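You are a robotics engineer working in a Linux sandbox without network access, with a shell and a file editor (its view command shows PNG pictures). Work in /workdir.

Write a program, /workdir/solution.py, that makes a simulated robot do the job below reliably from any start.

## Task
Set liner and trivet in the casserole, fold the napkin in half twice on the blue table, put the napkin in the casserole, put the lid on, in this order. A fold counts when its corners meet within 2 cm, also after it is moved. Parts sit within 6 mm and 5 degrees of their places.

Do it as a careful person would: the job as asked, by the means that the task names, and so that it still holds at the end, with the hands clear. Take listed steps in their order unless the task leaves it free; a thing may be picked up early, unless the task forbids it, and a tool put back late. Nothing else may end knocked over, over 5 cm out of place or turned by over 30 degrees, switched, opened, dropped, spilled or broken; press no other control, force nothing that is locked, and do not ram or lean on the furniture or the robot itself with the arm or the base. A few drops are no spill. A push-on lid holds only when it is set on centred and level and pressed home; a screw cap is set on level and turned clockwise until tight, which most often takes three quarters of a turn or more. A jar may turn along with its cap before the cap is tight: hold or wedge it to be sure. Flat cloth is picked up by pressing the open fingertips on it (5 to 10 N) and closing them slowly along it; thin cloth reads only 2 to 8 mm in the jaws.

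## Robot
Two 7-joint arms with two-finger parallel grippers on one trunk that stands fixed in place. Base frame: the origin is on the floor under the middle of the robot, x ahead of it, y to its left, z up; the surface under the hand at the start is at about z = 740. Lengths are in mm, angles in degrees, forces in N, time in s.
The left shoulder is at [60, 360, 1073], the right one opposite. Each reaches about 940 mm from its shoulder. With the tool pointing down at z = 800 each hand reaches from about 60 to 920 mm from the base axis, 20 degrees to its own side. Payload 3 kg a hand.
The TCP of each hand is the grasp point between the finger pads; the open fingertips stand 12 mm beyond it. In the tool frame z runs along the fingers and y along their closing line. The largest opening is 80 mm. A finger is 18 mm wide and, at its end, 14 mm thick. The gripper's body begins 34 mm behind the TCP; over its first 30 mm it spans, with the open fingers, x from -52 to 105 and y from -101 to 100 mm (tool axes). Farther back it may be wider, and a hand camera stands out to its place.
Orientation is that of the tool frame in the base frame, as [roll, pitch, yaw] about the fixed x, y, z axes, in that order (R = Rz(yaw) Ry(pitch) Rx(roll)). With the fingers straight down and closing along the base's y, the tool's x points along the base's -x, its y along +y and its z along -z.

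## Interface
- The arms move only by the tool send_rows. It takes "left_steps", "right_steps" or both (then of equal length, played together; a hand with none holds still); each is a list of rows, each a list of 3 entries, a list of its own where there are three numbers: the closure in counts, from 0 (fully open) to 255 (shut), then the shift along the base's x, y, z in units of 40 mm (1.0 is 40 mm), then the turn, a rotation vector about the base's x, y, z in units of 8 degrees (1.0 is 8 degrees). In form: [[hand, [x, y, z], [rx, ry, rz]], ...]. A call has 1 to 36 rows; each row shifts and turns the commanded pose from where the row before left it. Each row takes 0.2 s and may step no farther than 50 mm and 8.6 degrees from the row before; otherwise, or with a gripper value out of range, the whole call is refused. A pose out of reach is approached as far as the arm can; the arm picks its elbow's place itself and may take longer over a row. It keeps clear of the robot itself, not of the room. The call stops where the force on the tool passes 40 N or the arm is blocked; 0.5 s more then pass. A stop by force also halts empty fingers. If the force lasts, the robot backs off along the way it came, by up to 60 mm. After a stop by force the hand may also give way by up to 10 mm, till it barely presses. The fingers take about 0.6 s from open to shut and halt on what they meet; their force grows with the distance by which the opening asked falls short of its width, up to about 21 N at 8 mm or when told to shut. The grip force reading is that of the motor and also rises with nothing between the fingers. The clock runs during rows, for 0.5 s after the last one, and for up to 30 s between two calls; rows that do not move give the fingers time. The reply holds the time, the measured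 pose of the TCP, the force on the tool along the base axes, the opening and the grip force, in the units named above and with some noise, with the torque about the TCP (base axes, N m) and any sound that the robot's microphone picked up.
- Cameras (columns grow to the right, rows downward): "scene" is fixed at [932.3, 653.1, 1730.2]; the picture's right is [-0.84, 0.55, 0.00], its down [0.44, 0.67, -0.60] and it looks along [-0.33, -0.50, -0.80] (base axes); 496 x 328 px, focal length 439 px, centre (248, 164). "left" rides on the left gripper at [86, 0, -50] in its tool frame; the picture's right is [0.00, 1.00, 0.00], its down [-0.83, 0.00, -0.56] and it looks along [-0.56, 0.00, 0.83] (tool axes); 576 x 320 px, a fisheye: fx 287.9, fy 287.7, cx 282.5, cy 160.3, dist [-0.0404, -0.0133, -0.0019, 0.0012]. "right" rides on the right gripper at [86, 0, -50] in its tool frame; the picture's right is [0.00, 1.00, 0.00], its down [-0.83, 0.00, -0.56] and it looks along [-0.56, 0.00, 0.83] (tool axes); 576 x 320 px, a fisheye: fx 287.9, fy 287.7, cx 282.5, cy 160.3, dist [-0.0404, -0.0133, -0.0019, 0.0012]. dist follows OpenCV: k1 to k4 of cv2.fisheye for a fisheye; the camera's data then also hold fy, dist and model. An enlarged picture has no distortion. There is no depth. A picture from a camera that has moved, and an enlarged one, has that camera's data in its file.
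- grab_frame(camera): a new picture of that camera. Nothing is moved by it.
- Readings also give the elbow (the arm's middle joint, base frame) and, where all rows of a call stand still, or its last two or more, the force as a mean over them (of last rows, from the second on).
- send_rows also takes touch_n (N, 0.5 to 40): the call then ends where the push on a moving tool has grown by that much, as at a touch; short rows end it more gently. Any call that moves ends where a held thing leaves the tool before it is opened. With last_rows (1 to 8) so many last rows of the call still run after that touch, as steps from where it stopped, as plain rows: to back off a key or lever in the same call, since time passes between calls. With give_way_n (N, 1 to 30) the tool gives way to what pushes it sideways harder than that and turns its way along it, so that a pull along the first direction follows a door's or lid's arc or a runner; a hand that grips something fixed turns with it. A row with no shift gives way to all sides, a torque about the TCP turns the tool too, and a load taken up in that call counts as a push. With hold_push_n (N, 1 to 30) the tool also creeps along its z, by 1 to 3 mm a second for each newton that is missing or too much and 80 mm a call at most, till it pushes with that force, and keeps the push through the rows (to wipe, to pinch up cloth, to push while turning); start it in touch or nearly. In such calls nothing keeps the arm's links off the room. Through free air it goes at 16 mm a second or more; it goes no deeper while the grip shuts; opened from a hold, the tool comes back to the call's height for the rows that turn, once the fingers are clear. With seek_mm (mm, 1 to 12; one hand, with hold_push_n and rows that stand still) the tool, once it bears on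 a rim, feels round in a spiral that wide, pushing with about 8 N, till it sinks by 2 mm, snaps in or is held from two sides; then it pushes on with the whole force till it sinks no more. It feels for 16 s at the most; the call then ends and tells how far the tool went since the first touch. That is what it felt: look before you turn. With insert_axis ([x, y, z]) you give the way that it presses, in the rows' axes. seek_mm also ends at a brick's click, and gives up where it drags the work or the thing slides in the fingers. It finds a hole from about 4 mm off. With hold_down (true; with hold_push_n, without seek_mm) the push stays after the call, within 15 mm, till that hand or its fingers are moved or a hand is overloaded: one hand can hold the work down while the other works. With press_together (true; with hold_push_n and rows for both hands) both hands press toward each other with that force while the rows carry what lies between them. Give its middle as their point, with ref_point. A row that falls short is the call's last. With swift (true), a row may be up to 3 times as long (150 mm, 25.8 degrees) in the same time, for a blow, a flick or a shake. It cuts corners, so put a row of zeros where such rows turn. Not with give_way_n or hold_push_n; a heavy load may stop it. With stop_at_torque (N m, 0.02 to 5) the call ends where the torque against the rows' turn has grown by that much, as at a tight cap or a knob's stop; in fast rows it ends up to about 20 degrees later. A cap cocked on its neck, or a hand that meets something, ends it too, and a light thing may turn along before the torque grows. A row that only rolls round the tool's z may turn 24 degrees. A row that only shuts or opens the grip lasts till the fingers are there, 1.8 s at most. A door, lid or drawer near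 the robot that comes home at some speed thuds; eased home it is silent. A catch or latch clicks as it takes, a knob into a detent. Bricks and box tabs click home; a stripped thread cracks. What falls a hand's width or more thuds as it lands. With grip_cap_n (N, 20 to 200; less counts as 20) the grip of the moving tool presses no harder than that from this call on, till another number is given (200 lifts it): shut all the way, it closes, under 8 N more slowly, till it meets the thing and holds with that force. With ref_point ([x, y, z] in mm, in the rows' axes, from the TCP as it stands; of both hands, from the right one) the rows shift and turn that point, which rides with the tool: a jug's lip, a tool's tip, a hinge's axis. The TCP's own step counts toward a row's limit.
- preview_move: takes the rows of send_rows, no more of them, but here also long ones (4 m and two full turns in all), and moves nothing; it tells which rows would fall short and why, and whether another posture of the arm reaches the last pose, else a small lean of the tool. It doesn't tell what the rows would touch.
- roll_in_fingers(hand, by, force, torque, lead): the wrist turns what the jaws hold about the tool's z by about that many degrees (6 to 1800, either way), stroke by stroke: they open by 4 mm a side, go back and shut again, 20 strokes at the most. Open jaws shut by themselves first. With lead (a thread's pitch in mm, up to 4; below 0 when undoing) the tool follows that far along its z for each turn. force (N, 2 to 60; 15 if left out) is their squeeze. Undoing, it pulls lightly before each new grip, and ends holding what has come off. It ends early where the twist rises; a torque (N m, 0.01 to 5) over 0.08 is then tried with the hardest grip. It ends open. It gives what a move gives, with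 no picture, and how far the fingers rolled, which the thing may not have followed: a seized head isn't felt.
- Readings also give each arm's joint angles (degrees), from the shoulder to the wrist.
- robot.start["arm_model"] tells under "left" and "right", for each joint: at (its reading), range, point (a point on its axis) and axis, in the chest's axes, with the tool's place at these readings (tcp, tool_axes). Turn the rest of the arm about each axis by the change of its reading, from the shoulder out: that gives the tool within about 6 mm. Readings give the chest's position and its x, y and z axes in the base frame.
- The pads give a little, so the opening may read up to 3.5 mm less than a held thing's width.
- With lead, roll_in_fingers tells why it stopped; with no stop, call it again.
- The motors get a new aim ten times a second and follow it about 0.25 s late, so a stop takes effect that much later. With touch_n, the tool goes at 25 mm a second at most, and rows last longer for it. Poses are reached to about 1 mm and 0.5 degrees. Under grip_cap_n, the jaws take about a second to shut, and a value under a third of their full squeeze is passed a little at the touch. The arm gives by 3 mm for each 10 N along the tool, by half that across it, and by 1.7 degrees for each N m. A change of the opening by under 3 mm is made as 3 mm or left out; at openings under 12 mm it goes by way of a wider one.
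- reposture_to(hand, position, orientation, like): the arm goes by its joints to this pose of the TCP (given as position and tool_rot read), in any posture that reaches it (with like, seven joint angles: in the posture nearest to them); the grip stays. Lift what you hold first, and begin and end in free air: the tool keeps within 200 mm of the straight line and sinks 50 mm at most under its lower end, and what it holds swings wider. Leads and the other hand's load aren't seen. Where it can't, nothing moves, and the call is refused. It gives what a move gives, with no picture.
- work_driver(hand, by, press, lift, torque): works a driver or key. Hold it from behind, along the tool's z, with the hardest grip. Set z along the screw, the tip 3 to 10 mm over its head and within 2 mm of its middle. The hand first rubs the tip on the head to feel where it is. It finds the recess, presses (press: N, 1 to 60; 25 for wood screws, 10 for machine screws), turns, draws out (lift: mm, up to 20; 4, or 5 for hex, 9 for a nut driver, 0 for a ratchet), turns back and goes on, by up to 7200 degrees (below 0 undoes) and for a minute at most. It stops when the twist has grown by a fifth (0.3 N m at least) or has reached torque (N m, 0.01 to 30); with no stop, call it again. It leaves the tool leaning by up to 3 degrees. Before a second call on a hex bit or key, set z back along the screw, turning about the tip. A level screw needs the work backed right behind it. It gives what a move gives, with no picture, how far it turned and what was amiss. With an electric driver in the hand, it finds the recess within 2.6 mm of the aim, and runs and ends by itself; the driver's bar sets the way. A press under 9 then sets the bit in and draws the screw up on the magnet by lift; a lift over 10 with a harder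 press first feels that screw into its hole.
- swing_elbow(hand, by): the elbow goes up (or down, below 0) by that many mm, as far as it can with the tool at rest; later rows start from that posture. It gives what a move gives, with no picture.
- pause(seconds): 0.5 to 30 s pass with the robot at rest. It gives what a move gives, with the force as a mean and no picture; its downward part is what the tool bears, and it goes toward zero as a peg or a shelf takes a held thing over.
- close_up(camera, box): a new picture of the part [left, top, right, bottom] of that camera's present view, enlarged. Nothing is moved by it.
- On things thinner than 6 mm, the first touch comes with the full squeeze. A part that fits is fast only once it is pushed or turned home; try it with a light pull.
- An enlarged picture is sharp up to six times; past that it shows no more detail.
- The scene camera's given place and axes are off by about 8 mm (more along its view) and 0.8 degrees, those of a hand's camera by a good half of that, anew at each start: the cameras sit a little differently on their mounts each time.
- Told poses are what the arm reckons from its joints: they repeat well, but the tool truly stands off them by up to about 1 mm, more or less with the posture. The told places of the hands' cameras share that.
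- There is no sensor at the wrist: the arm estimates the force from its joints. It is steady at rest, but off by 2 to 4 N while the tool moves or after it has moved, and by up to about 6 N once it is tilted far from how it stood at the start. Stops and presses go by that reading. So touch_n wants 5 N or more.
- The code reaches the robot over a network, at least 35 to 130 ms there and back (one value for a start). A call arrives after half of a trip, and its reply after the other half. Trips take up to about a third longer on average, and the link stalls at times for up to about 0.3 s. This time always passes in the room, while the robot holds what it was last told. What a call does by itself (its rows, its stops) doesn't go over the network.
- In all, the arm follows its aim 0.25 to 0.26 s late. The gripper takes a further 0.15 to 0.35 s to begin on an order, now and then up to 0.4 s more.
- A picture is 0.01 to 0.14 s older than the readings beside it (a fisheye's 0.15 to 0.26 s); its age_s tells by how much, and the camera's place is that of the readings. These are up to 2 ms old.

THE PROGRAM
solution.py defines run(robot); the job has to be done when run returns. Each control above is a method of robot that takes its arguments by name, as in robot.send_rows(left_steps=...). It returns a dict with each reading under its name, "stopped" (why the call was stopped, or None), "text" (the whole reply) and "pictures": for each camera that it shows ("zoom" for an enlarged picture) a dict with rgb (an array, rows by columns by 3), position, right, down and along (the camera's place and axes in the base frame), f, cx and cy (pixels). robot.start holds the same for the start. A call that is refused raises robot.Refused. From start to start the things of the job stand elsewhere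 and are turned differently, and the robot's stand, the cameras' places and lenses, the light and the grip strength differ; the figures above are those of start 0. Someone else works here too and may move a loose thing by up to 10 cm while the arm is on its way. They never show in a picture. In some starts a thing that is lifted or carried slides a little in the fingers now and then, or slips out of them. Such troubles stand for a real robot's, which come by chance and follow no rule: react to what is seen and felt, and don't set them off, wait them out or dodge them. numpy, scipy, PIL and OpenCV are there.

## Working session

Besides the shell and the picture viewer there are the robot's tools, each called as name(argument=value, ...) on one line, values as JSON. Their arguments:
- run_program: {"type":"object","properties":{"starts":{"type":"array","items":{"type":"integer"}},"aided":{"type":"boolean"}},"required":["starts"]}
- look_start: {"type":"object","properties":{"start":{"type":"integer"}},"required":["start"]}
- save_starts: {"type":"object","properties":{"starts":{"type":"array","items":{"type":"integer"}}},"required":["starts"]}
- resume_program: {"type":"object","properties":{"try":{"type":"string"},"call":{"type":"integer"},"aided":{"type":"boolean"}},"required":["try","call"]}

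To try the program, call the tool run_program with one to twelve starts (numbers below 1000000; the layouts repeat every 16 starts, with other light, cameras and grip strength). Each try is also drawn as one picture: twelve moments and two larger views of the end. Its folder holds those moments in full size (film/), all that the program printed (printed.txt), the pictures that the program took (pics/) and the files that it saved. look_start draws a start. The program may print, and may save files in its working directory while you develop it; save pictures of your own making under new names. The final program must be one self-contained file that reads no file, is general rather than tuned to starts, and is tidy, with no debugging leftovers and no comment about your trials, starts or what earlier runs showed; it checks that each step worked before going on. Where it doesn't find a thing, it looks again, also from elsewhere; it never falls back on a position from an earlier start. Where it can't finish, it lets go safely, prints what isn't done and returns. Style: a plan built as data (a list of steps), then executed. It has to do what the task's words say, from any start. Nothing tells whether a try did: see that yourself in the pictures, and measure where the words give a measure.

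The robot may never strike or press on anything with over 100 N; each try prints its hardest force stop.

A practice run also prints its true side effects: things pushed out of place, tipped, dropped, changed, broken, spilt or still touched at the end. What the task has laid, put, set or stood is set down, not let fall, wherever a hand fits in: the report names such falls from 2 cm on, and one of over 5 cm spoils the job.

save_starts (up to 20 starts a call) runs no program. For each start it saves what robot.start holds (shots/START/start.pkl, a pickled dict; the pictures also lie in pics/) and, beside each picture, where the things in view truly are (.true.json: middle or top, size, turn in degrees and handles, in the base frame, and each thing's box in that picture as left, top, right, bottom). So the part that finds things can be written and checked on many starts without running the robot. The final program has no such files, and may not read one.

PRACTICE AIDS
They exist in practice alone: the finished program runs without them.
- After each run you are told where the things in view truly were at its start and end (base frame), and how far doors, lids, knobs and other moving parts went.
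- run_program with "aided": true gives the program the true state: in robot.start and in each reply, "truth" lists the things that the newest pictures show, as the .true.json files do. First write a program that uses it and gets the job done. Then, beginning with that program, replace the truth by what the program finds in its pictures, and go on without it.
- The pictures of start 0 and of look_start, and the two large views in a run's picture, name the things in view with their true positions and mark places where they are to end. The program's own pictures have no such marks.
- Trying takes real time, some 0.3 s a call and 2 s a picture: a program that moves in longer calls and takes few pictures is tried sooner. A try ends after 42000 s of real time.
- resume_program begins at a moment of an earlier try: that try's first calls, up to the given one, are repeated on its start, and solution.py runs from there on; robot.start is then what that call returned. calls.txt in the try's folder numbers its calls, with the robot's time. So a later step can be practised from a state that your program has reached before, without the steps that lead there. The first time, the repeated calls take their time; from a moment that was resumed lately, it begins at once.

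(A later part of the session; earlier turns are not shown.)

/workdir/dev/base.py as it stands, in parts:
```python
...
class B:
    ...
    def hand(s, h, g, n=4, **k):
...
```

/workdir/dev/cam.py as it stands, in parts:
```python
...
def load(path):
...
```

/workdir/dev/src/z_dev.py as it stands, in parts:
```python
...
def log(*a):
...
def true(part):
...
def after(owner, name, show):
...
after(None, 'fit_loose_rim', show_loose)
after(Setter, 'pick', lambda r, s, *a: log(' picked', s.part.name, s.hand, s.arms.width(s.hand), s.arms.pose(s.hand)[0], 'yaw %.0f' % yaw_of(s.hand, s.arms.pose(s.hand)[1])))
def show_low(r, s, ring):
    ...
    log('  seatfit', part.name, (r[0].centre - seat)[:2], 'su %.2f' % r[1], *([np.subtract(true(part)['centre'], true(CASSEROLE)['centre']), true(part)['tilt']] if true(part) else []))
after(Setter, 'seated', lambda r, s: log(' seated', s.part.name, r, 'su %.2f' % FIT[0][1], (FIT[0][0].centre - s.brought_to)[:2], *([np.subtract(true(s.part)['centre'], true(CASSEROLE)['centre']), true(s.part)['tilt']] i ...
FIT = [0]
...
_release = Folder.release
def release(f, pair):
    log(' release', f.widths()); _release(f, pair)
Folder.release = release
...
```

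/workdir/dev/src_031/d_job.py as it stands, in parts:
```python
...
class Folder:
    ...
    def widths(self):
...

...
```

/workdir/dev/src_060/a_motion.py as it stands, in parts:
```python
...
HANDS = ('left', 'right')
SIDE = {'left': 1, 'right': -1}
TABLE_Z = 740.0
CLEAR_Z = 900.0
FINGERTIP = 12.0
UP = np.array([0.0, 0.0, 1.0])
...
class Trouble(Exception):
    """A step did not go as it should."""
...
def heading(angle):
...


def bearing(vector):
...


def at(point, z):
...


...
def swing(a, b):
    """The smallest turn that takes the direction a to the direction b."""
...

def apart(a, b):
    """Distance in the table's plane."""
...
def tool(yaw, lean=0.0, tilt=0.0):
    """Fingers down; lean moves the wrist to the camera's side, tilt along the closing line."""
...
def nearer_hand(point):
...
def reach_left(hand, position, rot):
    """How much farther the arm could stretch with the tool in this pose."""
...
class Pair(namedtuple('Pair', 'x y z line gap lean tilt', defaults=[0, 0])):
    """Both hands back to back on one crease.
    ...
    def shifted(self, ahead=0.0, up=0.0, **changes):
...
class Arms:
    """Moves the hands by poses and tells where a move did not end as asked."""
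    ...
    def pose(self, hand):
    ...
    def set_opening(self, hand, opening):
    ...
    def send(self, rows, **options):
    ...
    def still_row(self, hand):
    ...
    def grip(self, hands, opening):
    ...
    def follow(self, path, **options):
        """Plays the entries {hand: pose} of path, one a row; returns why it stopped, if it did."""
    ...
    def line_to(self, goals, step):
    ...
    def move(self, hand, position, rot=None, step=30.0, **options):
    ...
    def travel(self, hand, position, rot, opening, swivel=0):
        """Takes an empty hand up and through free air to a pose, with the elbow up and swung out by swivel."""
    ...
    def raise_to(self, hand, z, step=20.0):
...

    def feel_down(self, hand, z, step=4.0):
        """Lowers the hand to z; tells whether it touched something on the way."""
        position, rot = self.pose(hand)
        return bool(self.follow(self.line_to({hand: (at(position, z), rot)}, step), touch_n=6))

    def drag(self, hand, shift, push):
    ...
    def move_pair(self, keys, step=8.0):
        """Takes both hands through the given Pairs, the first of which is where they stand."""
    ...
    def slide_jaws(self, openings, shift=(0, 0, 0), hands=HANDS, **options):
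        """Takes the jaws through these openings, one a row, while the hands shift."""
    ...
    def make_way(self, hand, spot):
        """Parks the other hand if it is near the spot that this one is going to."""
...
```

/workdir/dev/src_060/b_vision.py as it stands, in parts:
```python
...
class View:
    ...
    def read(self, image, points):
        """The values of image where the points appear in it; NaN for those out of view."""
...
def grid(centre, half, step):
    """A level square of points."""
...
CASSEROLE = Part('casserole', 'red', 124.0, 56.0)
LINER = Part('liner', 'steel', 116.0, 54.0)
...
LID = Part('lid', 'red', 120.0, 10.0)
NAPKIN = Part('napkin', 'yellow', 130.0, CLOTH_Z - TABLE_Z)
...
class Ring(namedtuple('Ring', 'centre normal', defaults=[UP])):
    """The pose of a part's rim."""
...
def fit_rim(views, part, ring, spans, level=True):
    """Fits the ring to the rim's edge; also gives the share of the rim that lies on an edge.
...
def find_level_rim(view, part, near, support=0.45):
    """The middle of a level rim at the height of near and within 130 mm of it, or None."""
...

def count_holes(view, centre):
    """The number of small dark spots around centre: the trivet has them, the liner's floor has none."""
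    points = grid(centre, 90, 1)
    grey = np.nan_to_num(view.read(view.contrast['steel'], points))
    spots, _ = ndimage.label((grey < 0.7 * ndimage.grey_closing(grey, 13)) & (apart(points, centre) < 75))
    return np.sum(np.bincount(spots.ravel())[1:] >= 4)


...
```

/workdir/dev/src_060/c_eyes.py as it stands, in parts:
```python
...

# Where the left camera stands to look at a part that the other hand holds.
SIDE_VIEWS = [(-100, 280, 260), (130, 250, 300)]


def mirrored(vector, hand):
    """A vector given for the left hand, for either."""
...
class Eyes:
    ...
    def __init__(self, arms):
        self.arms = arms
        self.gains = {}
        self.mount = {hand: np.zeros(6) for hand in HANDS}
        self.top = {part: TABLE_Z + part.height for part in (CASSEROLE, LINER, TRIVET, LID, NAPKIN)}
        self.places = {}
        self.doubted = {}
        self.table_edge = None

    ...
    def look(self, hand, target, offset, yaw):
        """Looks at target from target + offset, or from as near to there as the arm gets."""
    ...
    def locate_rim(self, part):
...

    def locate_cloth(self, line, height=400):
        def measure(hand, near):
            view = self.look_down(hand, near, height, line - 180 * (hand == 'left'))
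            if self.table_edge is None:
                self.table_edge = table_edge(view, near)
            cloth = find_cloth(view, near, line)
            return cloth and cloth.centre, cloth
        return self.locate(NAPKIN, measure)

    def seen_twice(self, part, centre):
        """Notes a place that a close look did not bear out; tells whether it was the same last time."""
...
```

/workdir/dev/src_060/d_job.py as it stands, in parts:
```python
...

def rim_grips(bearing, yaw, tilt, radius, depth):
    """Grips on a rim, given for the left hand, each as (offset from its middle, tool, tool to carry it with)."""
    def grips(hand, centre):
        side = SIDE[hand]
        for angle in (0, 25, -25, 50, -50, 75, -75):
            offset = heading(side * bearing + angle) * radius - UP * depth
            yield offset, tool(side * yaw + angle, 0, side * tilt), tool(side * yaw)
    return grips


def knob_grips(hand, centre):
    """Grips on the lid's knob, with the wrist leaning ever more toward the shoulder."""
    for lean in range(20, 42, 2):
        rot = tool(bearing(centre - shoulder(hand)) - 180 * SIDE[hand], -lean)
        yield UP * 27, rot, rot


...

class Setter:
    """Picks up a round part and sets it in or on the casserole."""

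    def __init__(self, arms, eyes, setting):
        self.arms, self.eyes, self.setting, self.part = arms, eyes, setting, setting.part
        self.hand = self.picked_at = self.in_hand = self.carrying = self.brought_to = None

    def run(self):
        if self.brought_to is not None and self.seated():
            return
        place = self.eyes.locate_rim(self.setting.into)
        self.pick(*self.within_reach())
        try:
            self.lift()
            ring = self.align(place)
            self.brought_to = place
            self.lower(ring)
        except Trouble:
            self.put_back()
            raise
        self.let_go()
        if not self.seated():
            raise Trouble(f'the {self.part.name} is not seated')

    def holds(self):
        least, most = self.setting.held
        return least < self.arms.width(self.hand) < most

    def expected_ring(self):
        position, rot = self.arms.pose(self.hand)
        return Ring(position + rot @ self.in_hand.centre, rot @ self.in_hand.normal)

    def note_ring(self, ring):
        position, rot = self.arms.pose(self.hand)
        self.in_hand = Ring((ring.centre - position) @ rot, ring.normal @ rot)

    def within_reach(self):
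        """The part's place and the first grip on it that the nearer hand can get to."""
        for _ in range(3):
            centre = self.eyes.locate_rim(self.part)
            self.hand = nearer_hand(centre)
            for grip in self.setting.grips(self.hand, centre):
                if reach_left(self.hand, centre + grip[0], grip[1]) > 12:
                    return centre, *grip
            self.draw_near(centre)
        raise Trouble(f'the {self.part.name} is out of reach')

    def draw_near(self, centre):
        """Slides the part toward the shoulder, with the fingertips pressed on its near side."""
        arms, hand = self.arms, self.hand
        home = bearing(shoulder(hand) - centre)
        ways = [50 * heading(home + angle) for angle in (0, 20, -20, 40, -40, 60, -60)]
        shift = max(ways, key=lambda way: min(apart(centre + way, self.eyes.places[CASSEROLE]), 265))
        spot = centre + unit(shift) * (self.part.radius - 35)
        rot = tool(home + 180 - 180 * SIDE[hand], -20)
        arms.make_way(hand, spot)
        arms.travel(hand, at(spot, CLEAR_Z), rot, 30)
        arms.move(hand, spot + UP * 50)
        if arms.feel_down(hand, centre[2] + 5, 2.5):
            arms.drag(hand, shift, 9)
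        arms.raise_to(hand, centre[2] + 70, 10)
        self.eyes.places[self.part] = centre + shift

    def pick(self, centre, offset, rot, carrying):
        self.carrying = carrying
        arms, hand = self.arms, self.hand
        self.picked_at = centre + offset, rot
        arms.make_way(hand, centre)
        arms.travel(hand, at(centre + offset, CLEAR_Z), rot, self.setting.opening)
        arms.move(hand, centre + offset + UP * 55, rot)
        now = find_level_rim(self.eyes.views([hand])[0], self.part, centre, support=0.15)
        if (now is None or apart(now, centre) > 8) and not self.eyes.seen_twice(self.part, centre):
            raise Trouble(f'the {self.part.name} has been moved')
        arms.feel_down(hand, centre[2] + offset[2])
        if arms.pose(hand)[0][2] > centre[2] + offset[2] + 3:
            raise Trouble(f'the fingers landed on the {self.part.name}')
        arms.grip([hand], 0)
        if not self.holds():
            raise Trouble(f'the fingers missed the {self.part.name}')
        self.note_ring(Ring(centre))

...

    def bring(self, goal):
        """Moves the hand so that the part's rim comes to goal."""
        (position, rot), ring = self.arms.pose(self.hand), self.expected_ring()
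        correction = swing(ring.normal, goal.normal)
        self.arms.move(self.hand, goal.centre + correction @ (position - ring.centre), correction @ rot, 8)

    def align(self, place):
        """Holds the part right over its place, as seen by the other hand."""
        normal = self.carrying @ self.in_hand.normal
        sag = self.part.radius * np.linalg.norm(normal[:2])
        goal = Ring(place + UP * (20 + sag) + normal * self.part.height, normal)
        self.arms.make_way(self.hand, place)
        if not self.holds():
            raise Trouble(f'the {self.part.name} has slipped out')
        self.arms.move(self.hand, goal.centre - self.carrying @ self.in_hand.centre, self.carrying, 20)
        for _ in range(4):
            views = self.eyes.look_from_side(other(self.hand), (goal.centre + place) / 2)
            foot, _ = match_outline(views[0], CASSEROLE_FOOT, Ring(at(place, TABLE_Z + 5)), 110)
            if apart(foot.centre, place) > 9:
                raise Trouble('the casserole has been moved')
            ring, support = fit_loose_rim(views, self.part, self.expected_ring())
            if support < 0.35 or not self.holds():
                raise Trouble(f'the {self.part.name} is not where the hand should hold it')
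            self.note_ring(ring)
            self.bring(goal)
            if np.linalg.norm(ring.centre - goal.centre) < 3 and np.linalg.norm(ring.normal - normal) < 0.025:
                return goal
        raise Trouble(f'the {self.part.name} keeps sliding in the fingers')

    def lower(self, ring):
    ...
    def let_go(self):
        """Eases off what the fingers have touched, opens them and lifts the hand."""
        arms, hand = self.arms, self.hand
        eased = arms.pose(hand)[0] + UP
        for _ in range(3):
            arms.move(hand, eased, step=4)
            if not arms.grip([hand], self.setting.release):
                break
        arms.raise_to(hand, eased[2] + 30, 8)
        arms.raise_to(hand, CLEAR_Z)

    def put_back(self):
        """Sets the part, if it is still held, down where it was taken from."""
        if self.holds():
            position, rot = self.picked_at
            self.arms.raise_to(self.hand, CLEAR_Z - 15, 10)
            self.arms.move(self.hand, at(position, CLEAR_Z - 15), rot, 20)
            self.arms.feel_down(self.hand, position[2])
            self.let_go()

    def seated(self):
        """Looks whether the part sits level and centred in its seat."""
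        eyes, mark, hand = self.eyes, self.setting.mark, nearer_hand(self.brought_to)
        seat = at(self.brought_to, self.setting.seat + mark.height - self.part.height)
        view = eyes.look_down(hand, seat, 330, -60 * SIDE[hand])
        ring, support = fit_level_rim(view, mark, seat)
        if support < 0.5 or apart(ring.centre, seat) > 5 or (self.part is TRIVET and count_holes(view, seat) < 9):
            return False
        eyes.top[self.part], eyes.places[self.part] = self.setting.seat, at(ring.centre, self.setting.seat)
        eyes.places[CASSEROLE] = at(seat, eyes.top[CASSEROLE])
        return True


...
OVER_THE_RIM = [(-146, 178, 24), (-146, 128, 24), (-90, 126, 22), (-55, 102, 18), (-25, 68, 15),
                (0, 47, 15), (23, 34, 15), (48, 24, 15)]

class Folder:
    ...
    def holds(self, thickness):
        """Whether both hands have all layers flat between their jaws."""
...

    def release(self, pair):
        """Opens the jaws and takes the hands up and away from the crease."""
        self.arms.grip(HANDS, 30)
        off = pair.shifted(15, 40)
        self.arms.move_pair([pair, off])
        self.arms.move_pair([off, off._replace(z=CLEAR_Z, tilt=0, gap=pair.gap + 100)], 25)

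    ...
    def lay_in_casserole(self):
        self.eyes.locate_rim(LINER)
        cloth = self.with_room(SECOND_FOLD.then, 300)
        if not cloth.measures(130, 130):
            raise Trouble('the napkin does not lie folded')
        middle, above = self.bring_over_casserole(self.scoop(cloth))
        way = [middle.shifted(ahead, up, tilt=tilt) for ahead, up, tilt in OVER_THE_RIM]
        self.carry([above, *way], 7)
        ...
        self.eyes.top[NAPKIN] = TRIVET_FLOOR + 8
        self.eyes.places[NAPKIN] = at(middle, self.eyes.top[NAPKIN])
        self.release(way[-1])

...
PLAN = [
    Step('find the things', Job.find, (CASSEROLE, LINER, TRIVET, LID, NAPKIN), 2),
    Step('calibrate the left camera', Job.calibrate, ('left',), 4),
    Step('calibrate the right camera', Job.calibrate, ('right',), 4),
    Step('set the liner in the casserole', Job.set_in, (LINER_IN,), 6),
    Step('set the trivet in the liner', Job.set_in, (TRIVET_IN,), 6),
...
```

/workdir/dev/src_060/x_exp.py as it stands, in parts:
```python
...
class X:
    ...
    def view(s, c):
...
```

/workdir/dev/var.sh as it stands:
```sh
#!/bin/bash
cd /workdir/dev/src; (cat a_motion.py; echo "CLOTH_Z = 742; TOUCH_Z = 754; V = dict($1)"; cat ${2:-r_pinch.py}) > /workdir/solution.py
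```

resume_program(try="061_start153", call=238, aided=true)

```text
start 153: the program ran to its end; ended at 450 s after 1 calls; force stops 0; side effects: none; picture: runs/063_start153/film.png
truly, at the start (base frame, mm): casserole middle [550.0, -176.0, 768.0], turned 177.0 degrees; steel liner middle [523.0, -487.0, 767.0], turned -179.0 degrees; steel trivet middle [671.0, 474.0, 750.0], turned 165.0 degrees; napkin middle [570.0, 138.0, 741.0], its own corners [[434.0, 258.0, 741.0], [455.0, 0.0, 743.0], [706.0, 17.0, 743.0], [692.0, 275.0, 742.0]], 100% lying open; blue table top [750.0, 0.0, 740.0], turned -90.0 degrees; casserole top [550.0, -176.0, 756.0], turned 177.0 degrees; casserole lid middle [912.0, -101.0, 763.0], turned 67.0 degrees
truly, at the end (base frame, mm): casserole middle [538.0, -180.0, 768.0], turned 178.0 degrees; steel liner middle [536.0, -180.0, 775.0], turned -177.0 degrees; steel trivet middle [539.0, -179.0, 762.0], turned 158.0 degrees; napkin middle [537.0, -182.0, 758.0], its own corners [[581.0, -258.0, 760.0], [579.0, -255.0, 758.0], [574.0, -259.0, 757.0], [579.0, -259.0, 762.0]], 27% lying open; blue table top [750.0, 0.0, 740.0], turned -90.0 degrees; casserole top [538.0, -180.0, 756.0], turned 178.0 degrees; casserole lid middle [912.0, -101.0, 763.0], turned 67.0 degrees
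t: 449.8
left_position: [511.6, -63.8, 900.9]
left_tool_rot: [179.9, 8.2, 76.3]
left_contact_force: [0.2, -1.0, 0.2]
left_ft_torque: [-0.25, 0.0, -0.08]
left_grip_width: 30.7
left_gripper_force: 0.0
left_joint angles: [-25.2, 73.7, 83.2, 109.5, -73.6, 70.8, -22.5]
left_elbow: [371.7, 416.0, 1152.0]
right_position: [465.7, -257.2, 899.4]
right_tool_rot: [-179.8, 8.0, -103.7]
right_contact_force: [-1.2, 0.4, 0.0]
right_ft_torque: [0.07, -0.09, 0.01]
right_grip_width: 30.4
right_gripper_force: 0.0
right_joint angles: [-43.1, -7.9, 58.8, 153.9, 28.8, 29.1, -85.8]
right_elbow: [107.1, -308.1, 1392.1]
left joints allow a turn about the tool's z of: [180.0, -180.0]
right joints allow a turn about the tool's z of: [230.0, -120.0]
chest position: [0.0, 0.1, 1073.1]
chest axes: [[1.0, 0.0, -0.0001], [0.0, 1.0, 0.0], [0.0001, 0.0, 1.0]]
[('casserole', [538.0, -180.0, 768.0]), ('steel liner', [536.0, -180.0, 775.0]), ('steel trivet', [539.0, -179.0, 762.0]), ('napkin', [537.0, -182.0, 758.0]), ('blue table', None), ('casserole', None), ('casserole lid', [912.0, -101.0, 763.0])]
```

```bash
cd /workdir/dev && cat > src/r_show.py <<'EOF'

np.set_printoptions(precision=1, suppress=True, linewidth=200)
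def run(robot):
    arms = Arms(robot)
    def show(tag):
        s = arms.state
        r = robot.grab_frame(camera='right')
        print(tag, s['t'], *[s[h + k] for h in HANDS for k in ('_position', '_contact_force')], s['right_joint angles'], [t.get('centre') for t in r['truth'] if t['name'] == 'steel liner'])
    show('start')
    L, R = arms.pose('left')[0], arms.pose('right')[0]
    pair = Pair(*(L + R) / 2, bearing(L - R), 98, 8, 15)
    arms.grip(HANDS, 30); show('open')
    off = pair.shifted(15, 40)
    arms.move_pair([pair, off]); show('off')
    print([(j['range']) for j in robot.start.get('arm_model', {}).get('right', {}).get('joints', [])])
EOF
./var.sh '' r_show.py
```

```text
(no output)
```

resume_program(try="061_start153", call=235, aided=true)

```text
start 153: the program ran to its end; ended at 448 s after 5 calls; force stops 0; side effects: none; picture: runs/064_start153/film.png
truly, at the start (base frame, mm): casserole middle [550.0, -176.0, 768.0], turned 177.0 degrees; steel liner middle [523.0, -487.0, 767.0], turned -179.0 degrees; steel trivet middle [671.0, 474.0, 750.0], turned 165.0 degrees; napkin middle [570.0, 138.0, 741.0], its own corners [[434.0, 258.0, 741.0], [455.0, 0.0, 743.0], [706.0, 17.0, 743.0], [692.0, 275.0, 742.0]], 100% lying open; blue table top [750.0, 0.0, 740.0], turned -90.0 degrees; casserole top [550.0, -176.0, 756.0], turned 177.0 degrees; casserole lid middle [912.0, -101.0, 763.0], turned 67.0 degrees
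truly, at the end (base frame, mm): casserole middle [539.0, -179.0, 768.0], turned 178.0 degrees; steel liner middle [537.0, -180.0, 775.0], turned -177.0 degrees; steel trivet middle [540.0, -179.0, 762.0], turned 159.0 degrees; napkin middle [538.0, -181.0, 759.0], its own corners [[583.0, -257.0, 760.0], [581.0, -254.0, 758.0], [577.0, -258.0, 757.0], [582.0, -258.0, 762.0]], 27% lying open; blue table top [750.0, 0.0, 740.0], turned -90.0 degrees; casserole top [539.0, -179.0, 756.0], turned 178.0 degrees; casserole lid middle [912.0, -101.0, 763.0], turned 67.0 degrees
start 443.5 [514.4, -116.5, 793.3] [1.2, -0.6, -0.9] [491.4, -211.6, 793.0] [-1.2, 0.3, 0.8] [18.0, 23.4, -11.3, 140.4, -88.1, -6.8, 19.7] [[550.0, -176.0, 775.0]]
open 445.7 [514.1, -116.7, 793.8] [0.6, -1.9, -0.3] [487.3, -212.0, 793.1] [7.9, 4.4, 27.4] [16.5, 22.8, -9.8, 142.4, -81.8, -6.5, 13.4] [[544.0, -177.0, 775.0]]
off 447.9 [499.7, -112.6, 832.7] [1.0, -0.7, -1.2] [481.0, -208.7, 833.3] [-1.3, -0.1, -0.2] [8.5, 13.4, 0.1, 149.6, -67.1, -1.5, -1.9] [[537.0, -180.0, 775.0]]
[]
```

```bash
cd /workdir/dev && python3 - <<'EOF'
import pickle
s=pickle.load(open(__import__('glob').glob('/workdir/shots/*/start.pkl')[0],'rb'))
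m=s['arm_model']['right']
print([ (j['range']) for j in (m['joints'] if isinstance(m,dict) and 'joints' in m else [])] or m)
EOF
cat > src/r_show.py <<'EOF'

np.set_printoptions(precision=1, suppress=True, linewidth=200)
def run(robot):
    arms = Arms(robot)
    def show(tag):
        s = arms.state
        r = robot.grab_frame(camera='right')
        print(tag, s['t'], *[s['right' + k] for k in ('_position', '_tool_rot', '_contact_force', '_joint angles', '_elbow')], [t.get('centre') for t in r['truth'] if t['name'] == 'steel liner'])
    show('start')
    for h in HANDS: arms.set_opening(h, 0)
    for n in (1, 1, 1, 1, 4):
        arms.send({h: [arms.still_row(h)] * n for h in HANDS}); show('still')
    arms.grip(HANDS, 30); show('open')
    print(arms.state['text'][:300])
EOF
./var.sh '' r_show.py
```

```text
{'at': [7.01, -17.68, 4.74, 139.12, 1.69, 58.61, 10.58], 'range': [[-164.0, 164.0], [-99.0, 99.0], [-164.0, 164.0], [6.0, 174.0], [-164.0, 164.0], [-33.0, 179.0], [-209.0, 119.0]], 'point': [[60.0, -360.0, 0.0], [60.0, -360.0, 0.0], [-35.2, -371.7, 301.1], [41.7, -355.4, 326.0], [405.4, -284.5, 195.8], [405.4, -284.5, 195.8], [491.7, -268.3, 88.6]], 'axis': [[0.0, 0.0, 1.0], [-0.122, 0.9925, 0.0], [-0.3014, -0.0371, 0.9528], [-0.1998, 0.9795, -0.0251], [0.8381, 0.1576, -0.5223], [-0.1848, 0.9828, 0.0], [-0.0016, -0.0003, -1.0]], 'slides': [False, False, False, False, False, False, False], 'tcp': [491.5, -268.3, -11.4], 'tool_axes': [[-1.0, -0.0011, 0.0016], [-0.0011, 1.0, -0.0003], [-0.0016, -0.0003, -1.0]]}
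```

resume_program(try="061_start153", call=235, aided=true)

```text
start 153: the program ran to its end; ended at 451 s after 13 calls; force stops 0; side effects: roti cloth is still touched; picture: runs/065_start153/film.png
truly, at the start (base frame, mm): casserole middle [550.0, -176.0, 768.0], turned 177.0 degrees; steel liner middle [523.0, -487.0, 767.0], turned -179.0 degrees; steel trivet middle [671.0, 474.0, 750.0], turned 165.0 degrees; napkin middle [570.0, 138.0, 741.0], its own corners [[434.0, 258.0, 741.0], [455.0, 0.0, 743.0], [706.0, 17.0, 743.0], [692.0, 275.0, 742.0]], 100% lying open; blue table top [750.0, 0.0, 740.0], turned -90.0 degrees; casserole top [550.0, -176.0, 756.0], turned 177.0 degrees; casserole lid middle [912.0, -101.0, 763.0], turned 67.0 degrees
truly, at the end (base frame, mm): casserole middle [546.0, -177.0, 768.0], turned 177.0 degrees; steel liner middle [543.0, -177.0, 775.0], turned -178.0 degrees; steel trivet middle [546.0, -177.0, 762.0], turned 158.0 degrees; napkin middle [543.0, -179.0, 760.0], its own corners [[586.0, -255.0, 760.0], [585.0, -252.0, 758.0], [580.0, -256.0, 757.0], [586.0, -256.0, 762.0]], 25% lying open; blue table top [750.0, 0.0, 740.0], turned -90.0 degrees; casserole top [546.0, -177.0, 756.0], turned 177.0 degrees; casserole lid middle [912.0, -101.0, 763.0], turned 67.0 degrees
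start 443.5 [491.4, -211.6, 793.0] [-165.1, 8.0, -101.3] [-1.2, 0.3, 0.8] [18.0, 23.4, -11.3, 140.4, -88.1, -6.8, 19.7] [255.1, -314.1, 1331.1] [[550.0, -176.0, 775.0]]
still 444.4 [491.4, -211.7, 792.8] [-165.1, 8.0, -101.4] [-0.9, 0.7, 0.9] [17.9, 23.4, -11.3, 140.5, -88.0, -6.8, 19.5] [255.1, -314.1, 1331.1] [[550.0, -176.0, 775.0]]
still 445.4 [491.5, -211.7, 792.9] [-165.1, 8.0, -101.3] [-0.6, 0.7, 0.7] [17.9, 23.4, -11.3, 140.4, -88.0, -6.8, 19.5] [255.1, -314.1, 1331.1] [[550.0, -176.0, 775.0]]
still 446.3 [491.5, -211.7, 792.9] [-165.1, 8.0, -101.3] [-0.9, 0.8, 0.9] [17.9, 23.4, -11.3, 140.4, -88.0, -6.8, 19.5] [255.1, -314.1, 1331.1] [[550.0, -176.0, 775.0]]
still 447.2 [491.5, -211.7, 792.9] [-165.1, 8.0, -101.3] [-1.0, 0.7, 0.8] [17.9, 23.4, -11.3, 140.4, -88.0, -6.8, 19.5] [255.1, -314.1, 1331.1] [[550.0, -176.0, 775.0]]
still 448.8 [491.5, -211.7, 792.9] [-165.1, 8.0, -101.3] [-0.7, 0.7, 0.8] [17.9, 23.4, -11.3, 140.4, -88.0, -6.8, 19.5] [255.1, -314.1, 1331.1] [[550.0, -176.0, 775.0]]
open 451.1 [486.6, -212.2, 792.6] [-166.1, 8.1, -101.8] [10.3, 3.8, 31.3] [16.2, 22.7, -9.6, 142.7, -80.9, -6.5, 12.5] [253.1, -318.0, 1332.9] [[543.0, -177.0, 775.0]]
t: 451.1
left_position: [514.2, -116.4, 793.6]
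left_tool_rot: [164.9, 7.6, 74.5]
left_contact_force: [1.1, -1.0, -1.1]
left_mean force: [1.21, -1.58, -0.08]
left_ft_torque: [-0.2, -0.05, 0.0]
left_grip_width: 30.4
left_gripper_force: 0.2
left_joint angles: [-14.8, 77.8, 70.1, 106.3, -97.8, 56.8, -9.
```

```bash
cd /workdir/dev && python3 - <<'EOF'
s=open('src/r_show.py').read()
a=s.index("    for n in (1, 1")
s=s[:a]+'''    for w in (12, 12, 16, 20, 24, 28, 28):
        arms.slide_jaws([w]); show(w)
    arms.state = robot.pause(seconds=1); show('pause')
'''
open('src/r_show.py','w').write(s)
EOF
./var.sh '' r_show.py
```

```text
(no output)
```

resume_program(try="061_start153", call=235, aided=true)

```text
start 153: the program ran to its end; ended at 454 s after 17 calls; force stops 1, the hardest at 41 N; side effects: roti cloth is still touched; picture: runs/066_start153/film.png
truly, at the start (base frame, mm): casserole middle [550.0, -176.0, 768.0], turned 177.0 degrees; steel liner middle [523.0, -487.0, 767.0], turned -179.0 degrees; steel trivet middle [671.0, 474.0, 750.0], turned 165.0 degrees; napkin middle [570.0, 138.0, 741.0], its own corners [[434.0, 258.0, 741.0], [455.0, 0.0, 743.0], [706.0, 17.0, 743.0], [692.0, 275.0, 742.0]], 100% lying open; blue table top [750.0, 0.0, 740.0], turned -90.0 degrees; casserole top [550.0, -176.0, 756.0], turned 177.0 degrees; casserole lid middle [912.0, -101.0, 763.0], turned 67.0 degrees
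truly, at the end (base frame, mm): casserole middle [537.0, -180.0, 768.0], turned 177.0 degrees; steel liner middle [535.0, -181.0, 775.0], turned -177.0 degrees; steel trivet middle [538.0, -181.0, 762.0], turned 158.0 degrees; napkin middle [538.0, -183.0, 760.0], its own corners [[580.0, -259.0, 760.0], [578.0, -256.0, 758.0], [573.0, -260.0, 757.0], [580.0, -260.0, 762.0]], 24% lying open; blue table top [750.0, 0.0, 740.0], turned -90.0 degrees; casserole top [537.0, -180.0, 756.0], turned 177.0 degrees; casserole lid middle [912.0, -101.0, 763.0], turned 67.0 degrees
start 443.5 [491.4, -211.6, 793.0] [-165.1, 8.0, -101.3] [-1.2, 0.3, 0.8] [18.0, 23.4, -11.3, 140.4, -88.1, -6.8, 19.7] [255.1, -314.1, 1331.1] [[550.0, -176.0, 775.0]]
12 444.9 [491.5, -211.6, 792.9] [-165.1, 8.0, -101.3] [-0.8, 0.8, 0.9] [17.9, 23.4, -11.3, 140.4, -88.0, -6.8, 19.5] [255.1, -314.1, 1331.1] [[550.0, -176.0, 775.0]]
12 445.8 [491.5, -211.6, 792.9] [-165.1, 8.0, -101.3] [-1.2, 0.6, 0.7] [17.9, 23.4, -11.3, 140.4, -88.0, -6.8, 19.5] [255.1, -314.1, 1331.1] [[550.0, -176.0, 775.0]]
16 447.3 [491.5, -211.6, 792.9] [-165.1, 8.0, -101.3] [-0.7, 0.8, 0.7] [17.9, 23.4, -11.3, 140.4, -88.0, -6.8, 19.5] [255.1, -314.1, 1331.1] [[550.0, -176.0, 775.0]]
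20 448.4 [491.5, -211.6, 792.9] [-165.1, 8.0, -101.3] [-1.0, 0.9, 0.9] [17.9, 23.4, -11.3, 140.4, -88.0, -6.8, 19.5] [255.1, -314.1, 1331.1] [[550.0, -176.0, 775.0]]
24 449.8 [491.4, -211.6, 792.9] [-165.1, 8.0, -101.3] [0.3, 1.5, 2.1] [17.9, 23.4, -11.2, 140.5, -87.7, -6.7, 19.3] [255.1, -314.1, 1331.1] [[550.0, -176.0, 775.0]]
28 451.1 [489.3, -212.1, 792.9] [-165.7, 8.0, -101.7] [6.2, 3.3, 18.1] [16.7, 23.0, -10.1, 141.7, -83.7, -6.5, 15.2] [253.9, -317.2, 1332.1] [[547.0, -177.0, 775.0]]
28 452.1 [486.3, -212.6, 792.3] [-166.1, 8.1, -101.8] [7.6, 4.9, 29.9] [15.7, 22.7, -9.1, 142.8, -80.8, -6.4, 12.1] [252.9, -319.0, 1333.3] [[545.0, -177.0, 775.0]]
pause 453.5 [483.2, -212.9, 789.4] [-167.1, 8.1, -102.6] [0.1, 0.4, 2.4] [12.4, 22.6, -5.9, 143.6, -78.5, -5.5, 9.9] [255.1, -326.0, 1333.0] [[535.0, -181.0, 775.0]]
```

```bash
cd /workdir; f=$(ls shots/*/pics/000_scene.true.json | head -1); python3 -c "
import json
d=json.load(open('$f'))
for t in (d if isinstance(d,list) else d.get('things',d)): print(str(t)[:420])"; grep -h "true tilt" runs/060_start14[0-3]/log.txt | head -5; grep -n "axis\|normal\|'up'" dev/base.py dev/tr.py 2>/dev/null | head
```

```text
{'name': 'casserole', 'centre': [498.0, -149.0, 768.0], 'size': [248.0, 248.0, 56.0], 'yaw': -96.0, 'tilt': 0, 'foot_top_z': [740.0, 796.0], 'box': [183, 76, 267, 146]}
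{'name': 'steel liner', 'centre': [669.0, -461.0, 767.0], 'size': [232.0, 232.0, 54.0], 'yaw': -122.0, 'tilt': 0, 'foot_top_z': [740.0, 794.0], 'handles': [[576.0, -402.0, 780.0]], 'box': [92, 43, 166, 102]}
{'name': 'steel trivet', 'centre': [554.0, 423.0, 750.0], 'size': [210.0, 210.0, 20.0], 'yaw': 29.0, 'tilt': 0, 'foot_top_z': [740.0, 760.0], 'handles': [[605.0, 333.0, 754.0]], 'box': [286, 233, 376, 319]}
{'name': 'napkin', 'centre': [500.0, 133.0, 741.0], 'corners': [[632.0, 8.0, 743.0], [626.0, 267.0, 742.0], [367.0, 257.0, 741.0], [380.0, -2.0, 742.0]], 'top_z': 747.0, 'own_corners': [[367.0, 257.0, 741.0], [380.0, -2.0, 742.0], [632.0, 8.0, 743.0], [626.0, 267.0, 742.0]], 'lies_open': 1.0, 'box': [214, 132, 344, 241]}
{'name': 'blue table', 'top': [700.0, 0.0, 740.0], 'size': [1280.0, 700.0], 'yaw': -90.0}
{'name': 'casserole', 'top': [498.0, -149.0, 756.0], 'size': [160.0, 160.0], 'yaw': -96.0}
{'name': 'casserole lid', 'centre': [856.0, 51.0, 763.0], 'size': [240.0, 240.0, 46.0], 'yaw': -134.0, 'tilt': 0, 'foot_top_z': [740.0, 786.0], 'handles': [[856.0, 51.0, 778.0]], 'box': [99, 180, 193, 264]}
   94 #72  held liner off guess [ 0.4  3.1 -1.8] tilt 0.7 su 0.68 err [-1.7  0.6 -1.3] true tilt 1
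  104 #79  held liner off guess [ 0.1  0.  -0.1] tilt 0.2 su 0.68 err [-1.5  0.4 -0.8] true tilt 0
  166 #114  held trivet off guess [ 1.2 -1.5  0.2] tilt 12.5 su 0.70 err [0.8 1.1 1.2] true tilt 12
  176 #121  held trivet off guess [-0.1  0.  -0.5] tilt 11.9 su 0.68 err [0.4 0.6 1.1] true tilt 12
  466 #254  held lid off guess [ 0.6 -0.6  1.6] tilt 0.8 su 0.63 err [ 0.3 -0.4  1.6] true tilt 0
```

```bash
cd /workdir/dev && python3 - <<'EOF'
def rep(a,b):
    global s
    assert s.count(a)==1,(s.count(a),a)
    s=s.replace(a,b)
p='src/d_job.py'
s=open(p).read()
# release inside the casserole
rep("(23, 34, 15), (48, 24, 15)]","(23, 34, 15), (45, 25, 15)]")
rep('''    def release(self, pair):
        """Opens the jaws and takes the hands up and away from the crease."""
        self.arms.grip(HANDS, 30)
        off = pair.shifted(15, 40)
''','''    def release(self, pair, opening=30):
        """Opens the jaws and takes the hands up and away from the crease."""
        self.arms.grip(HANDS, opening)
        off = pair.shifted(opening / 2, 40)
''')
rep('''self.eyes.top[NAPKIN])
        self.release(way[-1])''','''self.eyes.top[NAPKIN])
        self.release(way[-1], 22)''')

a=s.index('class Setter:'); b=s.index('    def holds(self):')
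s=s[:a]+'''class Setter:
    """Picks up a round part and sets it in or on the casserole."""

    def __init__(self, arms, eyes, setting):
        self.arms, self.eyes, self.setting, self.part = arms, eyes, setting, setting.part
        self.hand = self.home = self.place = self.grip = self.in_hand = self.left_at = None

    def run(self):
        if self.left_at is not None and apart(self.left_at, self.place) < CASSEROLE.radius + self.part.radius + 20:
            if self.seated():
                return
            self.retrieve()
        self.place = self.eyes.locate_rim(self.setting.into)
        self.choose_grip()
        self.approach(Ring(self.home))
        if not self.still_there():
            raise Trouble(f'the {self.part.name} has been moved')
        self.take(Ring(self.home))
        try:
            self.lift()
            self.lower(self.align())
        except Trouble:
            self.put_back()
            raise
        finally:
            self.let_go()
        if not self.seated():
            raise Trouble(f'the {self.part.name} is not seated')

    def retrieve(self):
        """Takes the part back to the table if it has come to lie on the casserole or to lean on it."""
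        ring = self.eyes.locate_fallen(self.hand, self.part, self.left_at, self.place)
        if ring is not None:
            self.grip = self.free_grip(ring)
            if self.grip is None:
                raise Trouble(f'the fingers cannot get at the fallen {self.part.name}')
            self.approach(ring)
            self.take(ring)
            try:
                self.lift()
                self.put_back()
            finally:
                self.let_go()

'''+s[b:]
a=s.index('    def within_reach(self):'); b=s.index('    def draw_near(')
s=s[:a]+'''    def pose_on(self, ring, grip):
        lie = swing(UP, ring.normal)
        return ring.centre + lie @ grip.offset, lie @ grip.rot

    def free_grip(self, ring):
        """The first grip that is clear of the casserole's rim and within reach, at ring and on the table."""
        for grip in self.setting.grips(self.hand, self.home):
            poses = [self.pose_on(where, grip) for where in (ring, Ring(self.home))]
            tips = poses[0][0] - UP * FINGERTIP
            clear = tips[2] > self.place[2] or abs(apart(tips, self.place) - LINER.radius) > 40
            if clear and all(reach_left(self.hand, *pose) > 12 for pose in poses):
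                return grip
        return None

    def choose_grip(self):
        """Finds the part on the table and a grip on it for the nearer hand."""
        for _ in range(3):
            self.home = self.eyes.locate_rim(self.part)
            self.hand = nearer_hand(self.home)
            self.grip = self.free_grip(Ring(self.home))
            if self.grip is not None:
                return
            self.draw_near(self.home)
        raise Trouble(f'the {self.part.name} is out of reach')

'''+s[b:]
a=s.index('    def pick(self, centre'); b=s.index('    def bring(self, goal):')
s=s[:a]+'''    def approach(self, ring):
        position, rot = self.pose_on(ring, self.grip)
        above = position + ring.normal * 55
        self.arms.make_way(self.hand, ring.centre)
        self.arms.travel(self.hand, at(above, max(CLEAR_Z, above[2] + 60)), rot, self.setting.opening)
        self.arms.move(self.hand, above, rot)

    def still_there(self):
        now = find_level_rim(self.eyes.views([self.hand])[0], self.part, self.home, support=0.15)
        return (now is not None and apart(now, self.home) < 8) or self.eyes.seen_twice(self.part, self.home)

    def take(self, ring):
        arms, hand, (position, _) = self.arms, self.hand, self.pose_on(ring, self.grip)
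        arms.feel_to(hand, position)
        if np.linalg.norm(arms.pose(hand)[0] - position) > 3.5:
            raise Trouble(f'the fingers landed on the {self.part.name}')
        arms.grip([hand], 0)
        if not self.holds():
            raise Trouble(f'the fingers missed the {self.part.name}')
        self.note_ring(ring)

    def lift(self):
        z = self.arms.pose(self.hand)[0][2]
        self.arms.raise_to(self.hand, z + 30, 5)
        self.arms.raise_to(self.hand, max(z + 100, CARRY_Z), 12)

'''+s[b:]
rep('''    def align(self, place):
        """Holds the part right over its place, as seen by the other hand."""
        normal = self.carrying @ self.in_hand.normal
''','''    def align(self):
        """Holds the part right over its place, as seen by the other hand."""
        place, carrying = self.place, self.grip.carrying
        normal = carrying @ self.in_hand.normal
''')
rep("goal.centre - self.carrying @ self.in_hand.centre, self.carrying, 20)","goal.centre - carrying @ self.in_hand.centre, carrying, 20)")
rep('''        eased = arms.pose(hand)[0] + UP
''','''        self.left_at = self.expected_ring().centre
        self.eyes.places[self.part] = at(self.left_at, self.home[2])
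        eased = arms.pose(hand)[0] + UP
''')
a=s.index('    def put_back(self):'); b=s.index('    def seated(self):')
s=s[:a]+'''    def put_back(self):
        """Lowers the part, if it is still held, to where it stood on the table."""
        if self.holds():
            arms, hand, (position, rot) = self.arms, self.hand, self.pose_on(Ring(self.home), self.grip)
            arms.raise_to(hand, CARRY_Z, 10)
            arms.move(hand, at(position, arms.pose(hand)[0][2]), rot, 20)
            arms.feel_down(hand, position[2] - 3, 3)

'''+s[b:]
s=s.replace('self.brought_to','self.place')
rep('''def rim_grips(bearing, yaw, tilt, radius, depth):
    """Grips on a rim, given for the left hand, each as (offset from its middle, tool, tool to carry it with)."""
''','''CARRY_Z = CLEAR_Z - 15

# The hand's place from the middle of a level rim, its orientation there, and that to carry the part in.
Grip = namedtuple('Grip', 'offset rot carrying')


def rim_grips(around, yaw, tilt, radius, depth):
    """Grips on a rim, given for the left hand."""
''')
rep("heading(side * bearing + angle)","heading(side * around + angle)")
rep("yield offset, tool(side * yaw + angle, 0, side * tilt), tool(side * yaw)","yield Grip(offset, tool(side * yaw + angle, 0, side * tilt), tool(side * yaw))")
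rep("yield UP * 27, rot, rot","yield Grip(UP * 27, rot, rot)")
open(p,'w').write(s)

p='src/a_motion.py'
s=open(p).read()
rep('''    def feel_down(self, hand, z, step=4.0):
        """Lowers the hand to z; tells whether it touched something on the way."""
        position, rot = self.pose(hand)
        return bool(self.follow(self.line_to({hand: (at(position, z), rot)}, step), touch_n=6))
''','''    def feel_to(self, hand, position, step=4.0):
        """Moves the hand gently; tells whether it touched something on the way."""
        return bool(self.follow(self.line_to({hand: (position, self.pose(hand)[1])}, step), touch_n=6))

    def feel_down(self, hand, z, step=4.0):
        return self.feel_to(hand, at(self.pose(hand)[0], z), step)
''')
open(p,'w').write(s)

p='src/b_vision.py'
s=open(p).read()
rep('''def count_holes(''','''def find_fallen_rim(views, part, near, prop):
    """The rim of a part that lies within 100 mm of near, at any height and tilted to or from prop, or None."""
    spots = grid(at(near, TABLE_Z + part.height), 100, 4).reshape(-1, 1, 3)
    outward = (spots - prop) * [1, 1, 0] / (apart(spots, prop)[..., None] + 1e-9)
    forward, sideways, _ = Ring(near).spokes(30).T[..., None]
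    images = [ndimage.gaussian_filter(view.contrast[part.colour], 1.5) for view in views]
    guesses = []
    for tilt in np.radians(range(-30, 41, 5)):
        spokes = forward * (outward * np.cos(tilt) - UP * np.sin(tilt)) + sideways * np.cross(UP, outward)
        for rise in range(0, 70, 8):
            inside, outside = (spots + UP * rise + spokes * (part.radius + off) for off in (-2.5, 3.5))
            drops = [view.read(image, inside) - view.read(image, outside) for view, image in zip(views, images)]
            score = np.nansum(np.clip(drops, 0, 15), (0, 2))
            best = score.argmax()
            normal = UP * np.cos(tilt) + outward[best, 0] * np.sin(tilt)
            guesses.append((score[best], Ring(spots[best, 0] + UP * rise, normal)))
    guesses.sort(key=lambda guess: -guess[0])
    fits = [fit_rim(views, part, ring, (6, 4, 2.5), level=False) for _, ring in guesses[:8]]
    ring, support = max(fits, key=lambda fit: fit[1])
    return ring if support > 0.4 else None


def count_holes(''')
open(p,'w').write(s)

p='src/c_eyes.py'
s=open(p).read()
rep('''    def locate_cloth(''','''    def locate_fallen(self, hand, part, near, prop):
        """The rim of a part that has fallen at near and rests on the thing at prop, or else None."""
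        target = at(near, prop[2])
        self.arms.make_way(hand, target)
        views = [self.look(hand, target, mirrored(offset, hand), -60 * SIDE[hand]) for offset in FALLEN_VIEWS]
        ring = find_fallen_rim(views, part, near, prop)
        return ring if ring is not None and ring.centre[2] > TABLE_Z + part.height + 6 else None

    def locate_cloth(''')
rep('''SIDE_VIEWS = [(-100, 280, 260), (130, 250, 300)]
''','''SIDE_VIEWS = [(-100, 280, 260), (130, 250, 300)]
FALLEN_VIEWS = [(-130, -30, 330), (30, 150, 330)]
''')
rep("a part that the other hand holds.","a part that the other hand holds, and at one that has fallen.")
open(p,'w').write(s)

p='src/z_dev.py'
s=open(p).read()
s=s.replace("after(Setter, 'pick',","after(Setter, 'take',").replace('s.brought_to','s.place')
rep('''def release(f, pair):
    log(' release', f.widths()); _release(f, pair)''','''def release(f, pair, *a):
    log(' release', f.widths()); _release(f, pair, *a)
after(Arms, 'grip', lambda r, a, hands, w: w == 22 and log('  opened', *[a.state[h + '_contact_force'] for h in HANDS]))
SU = []
after(None, 'fit_rim', lambda r, *a, **k: SU.append(round(r[1], 2)))
def show_fallen(ring, views, part, near, prop):
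    t = true(part); o = []
    if ring is not None and t: o = ['err', ring.centre - ring.normal * (part.height / 2 if part is not LID else -13) - t['centre'], 'tilt %.1f' % ring.tilt]
    log(' fallen', part.name, 'near', near[:2].round(), 'prop', prop.round(), 'true', t.get('centre'), t.get('tilt'), 'su', max(SU[-8:]), *o)
after(None, 'find_fallen_rim', show_fallen)''')
open(p,'w').write(s)
EOF
cat > src/y_drop.py <<'EOF'

_align = Setter.align
RNG = []
def align(s):
    if not RNG: RNG.append(np.random.default_rng(int(abs(s.arms.robot.start['left_position'][0] * 10 + s.arms.robot.start['right_position'][1] * 100))))
    if getattr(s, 'dropped', 0) >= 2: return _align(s)
    s.dropped = getattr(s, 'dropped', 0) + 1
    place, carrying = s.place, s.grip.carrying
    normal = carrying @ s.in_hand.normal
    sag = s.part.radius * np.linalg.norm(normal[:2])
    goal = Ring(place + UP * (20 + sag) + normal * s.part.height, normal)
    s.arms.make_way(s.hand, place)
    path = s.arms.line_to({s.hand: (goal.centre - carrying @ s.in_hand.centre, carrying)}, 10)
    k = int(RNG[0].integers(1, 22)); s.arms.follow(path[:max(len(path) - k, 1)][::-2][::-1])
    log(' DROP', s.part.name, k * 10)
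    s.arms.grip([s.hand], 50); s.arms.grip([s.hand], 0)
    raise Trouble('drop')
Setter.align = align
PLAN[5:8] = []
PLAN[3:] = [p._replace(tries=6) for p in PLAN[3:]]
EOF
./build.sh dev y_drop.py
```

```text
1385 /workdir/solution.py
```

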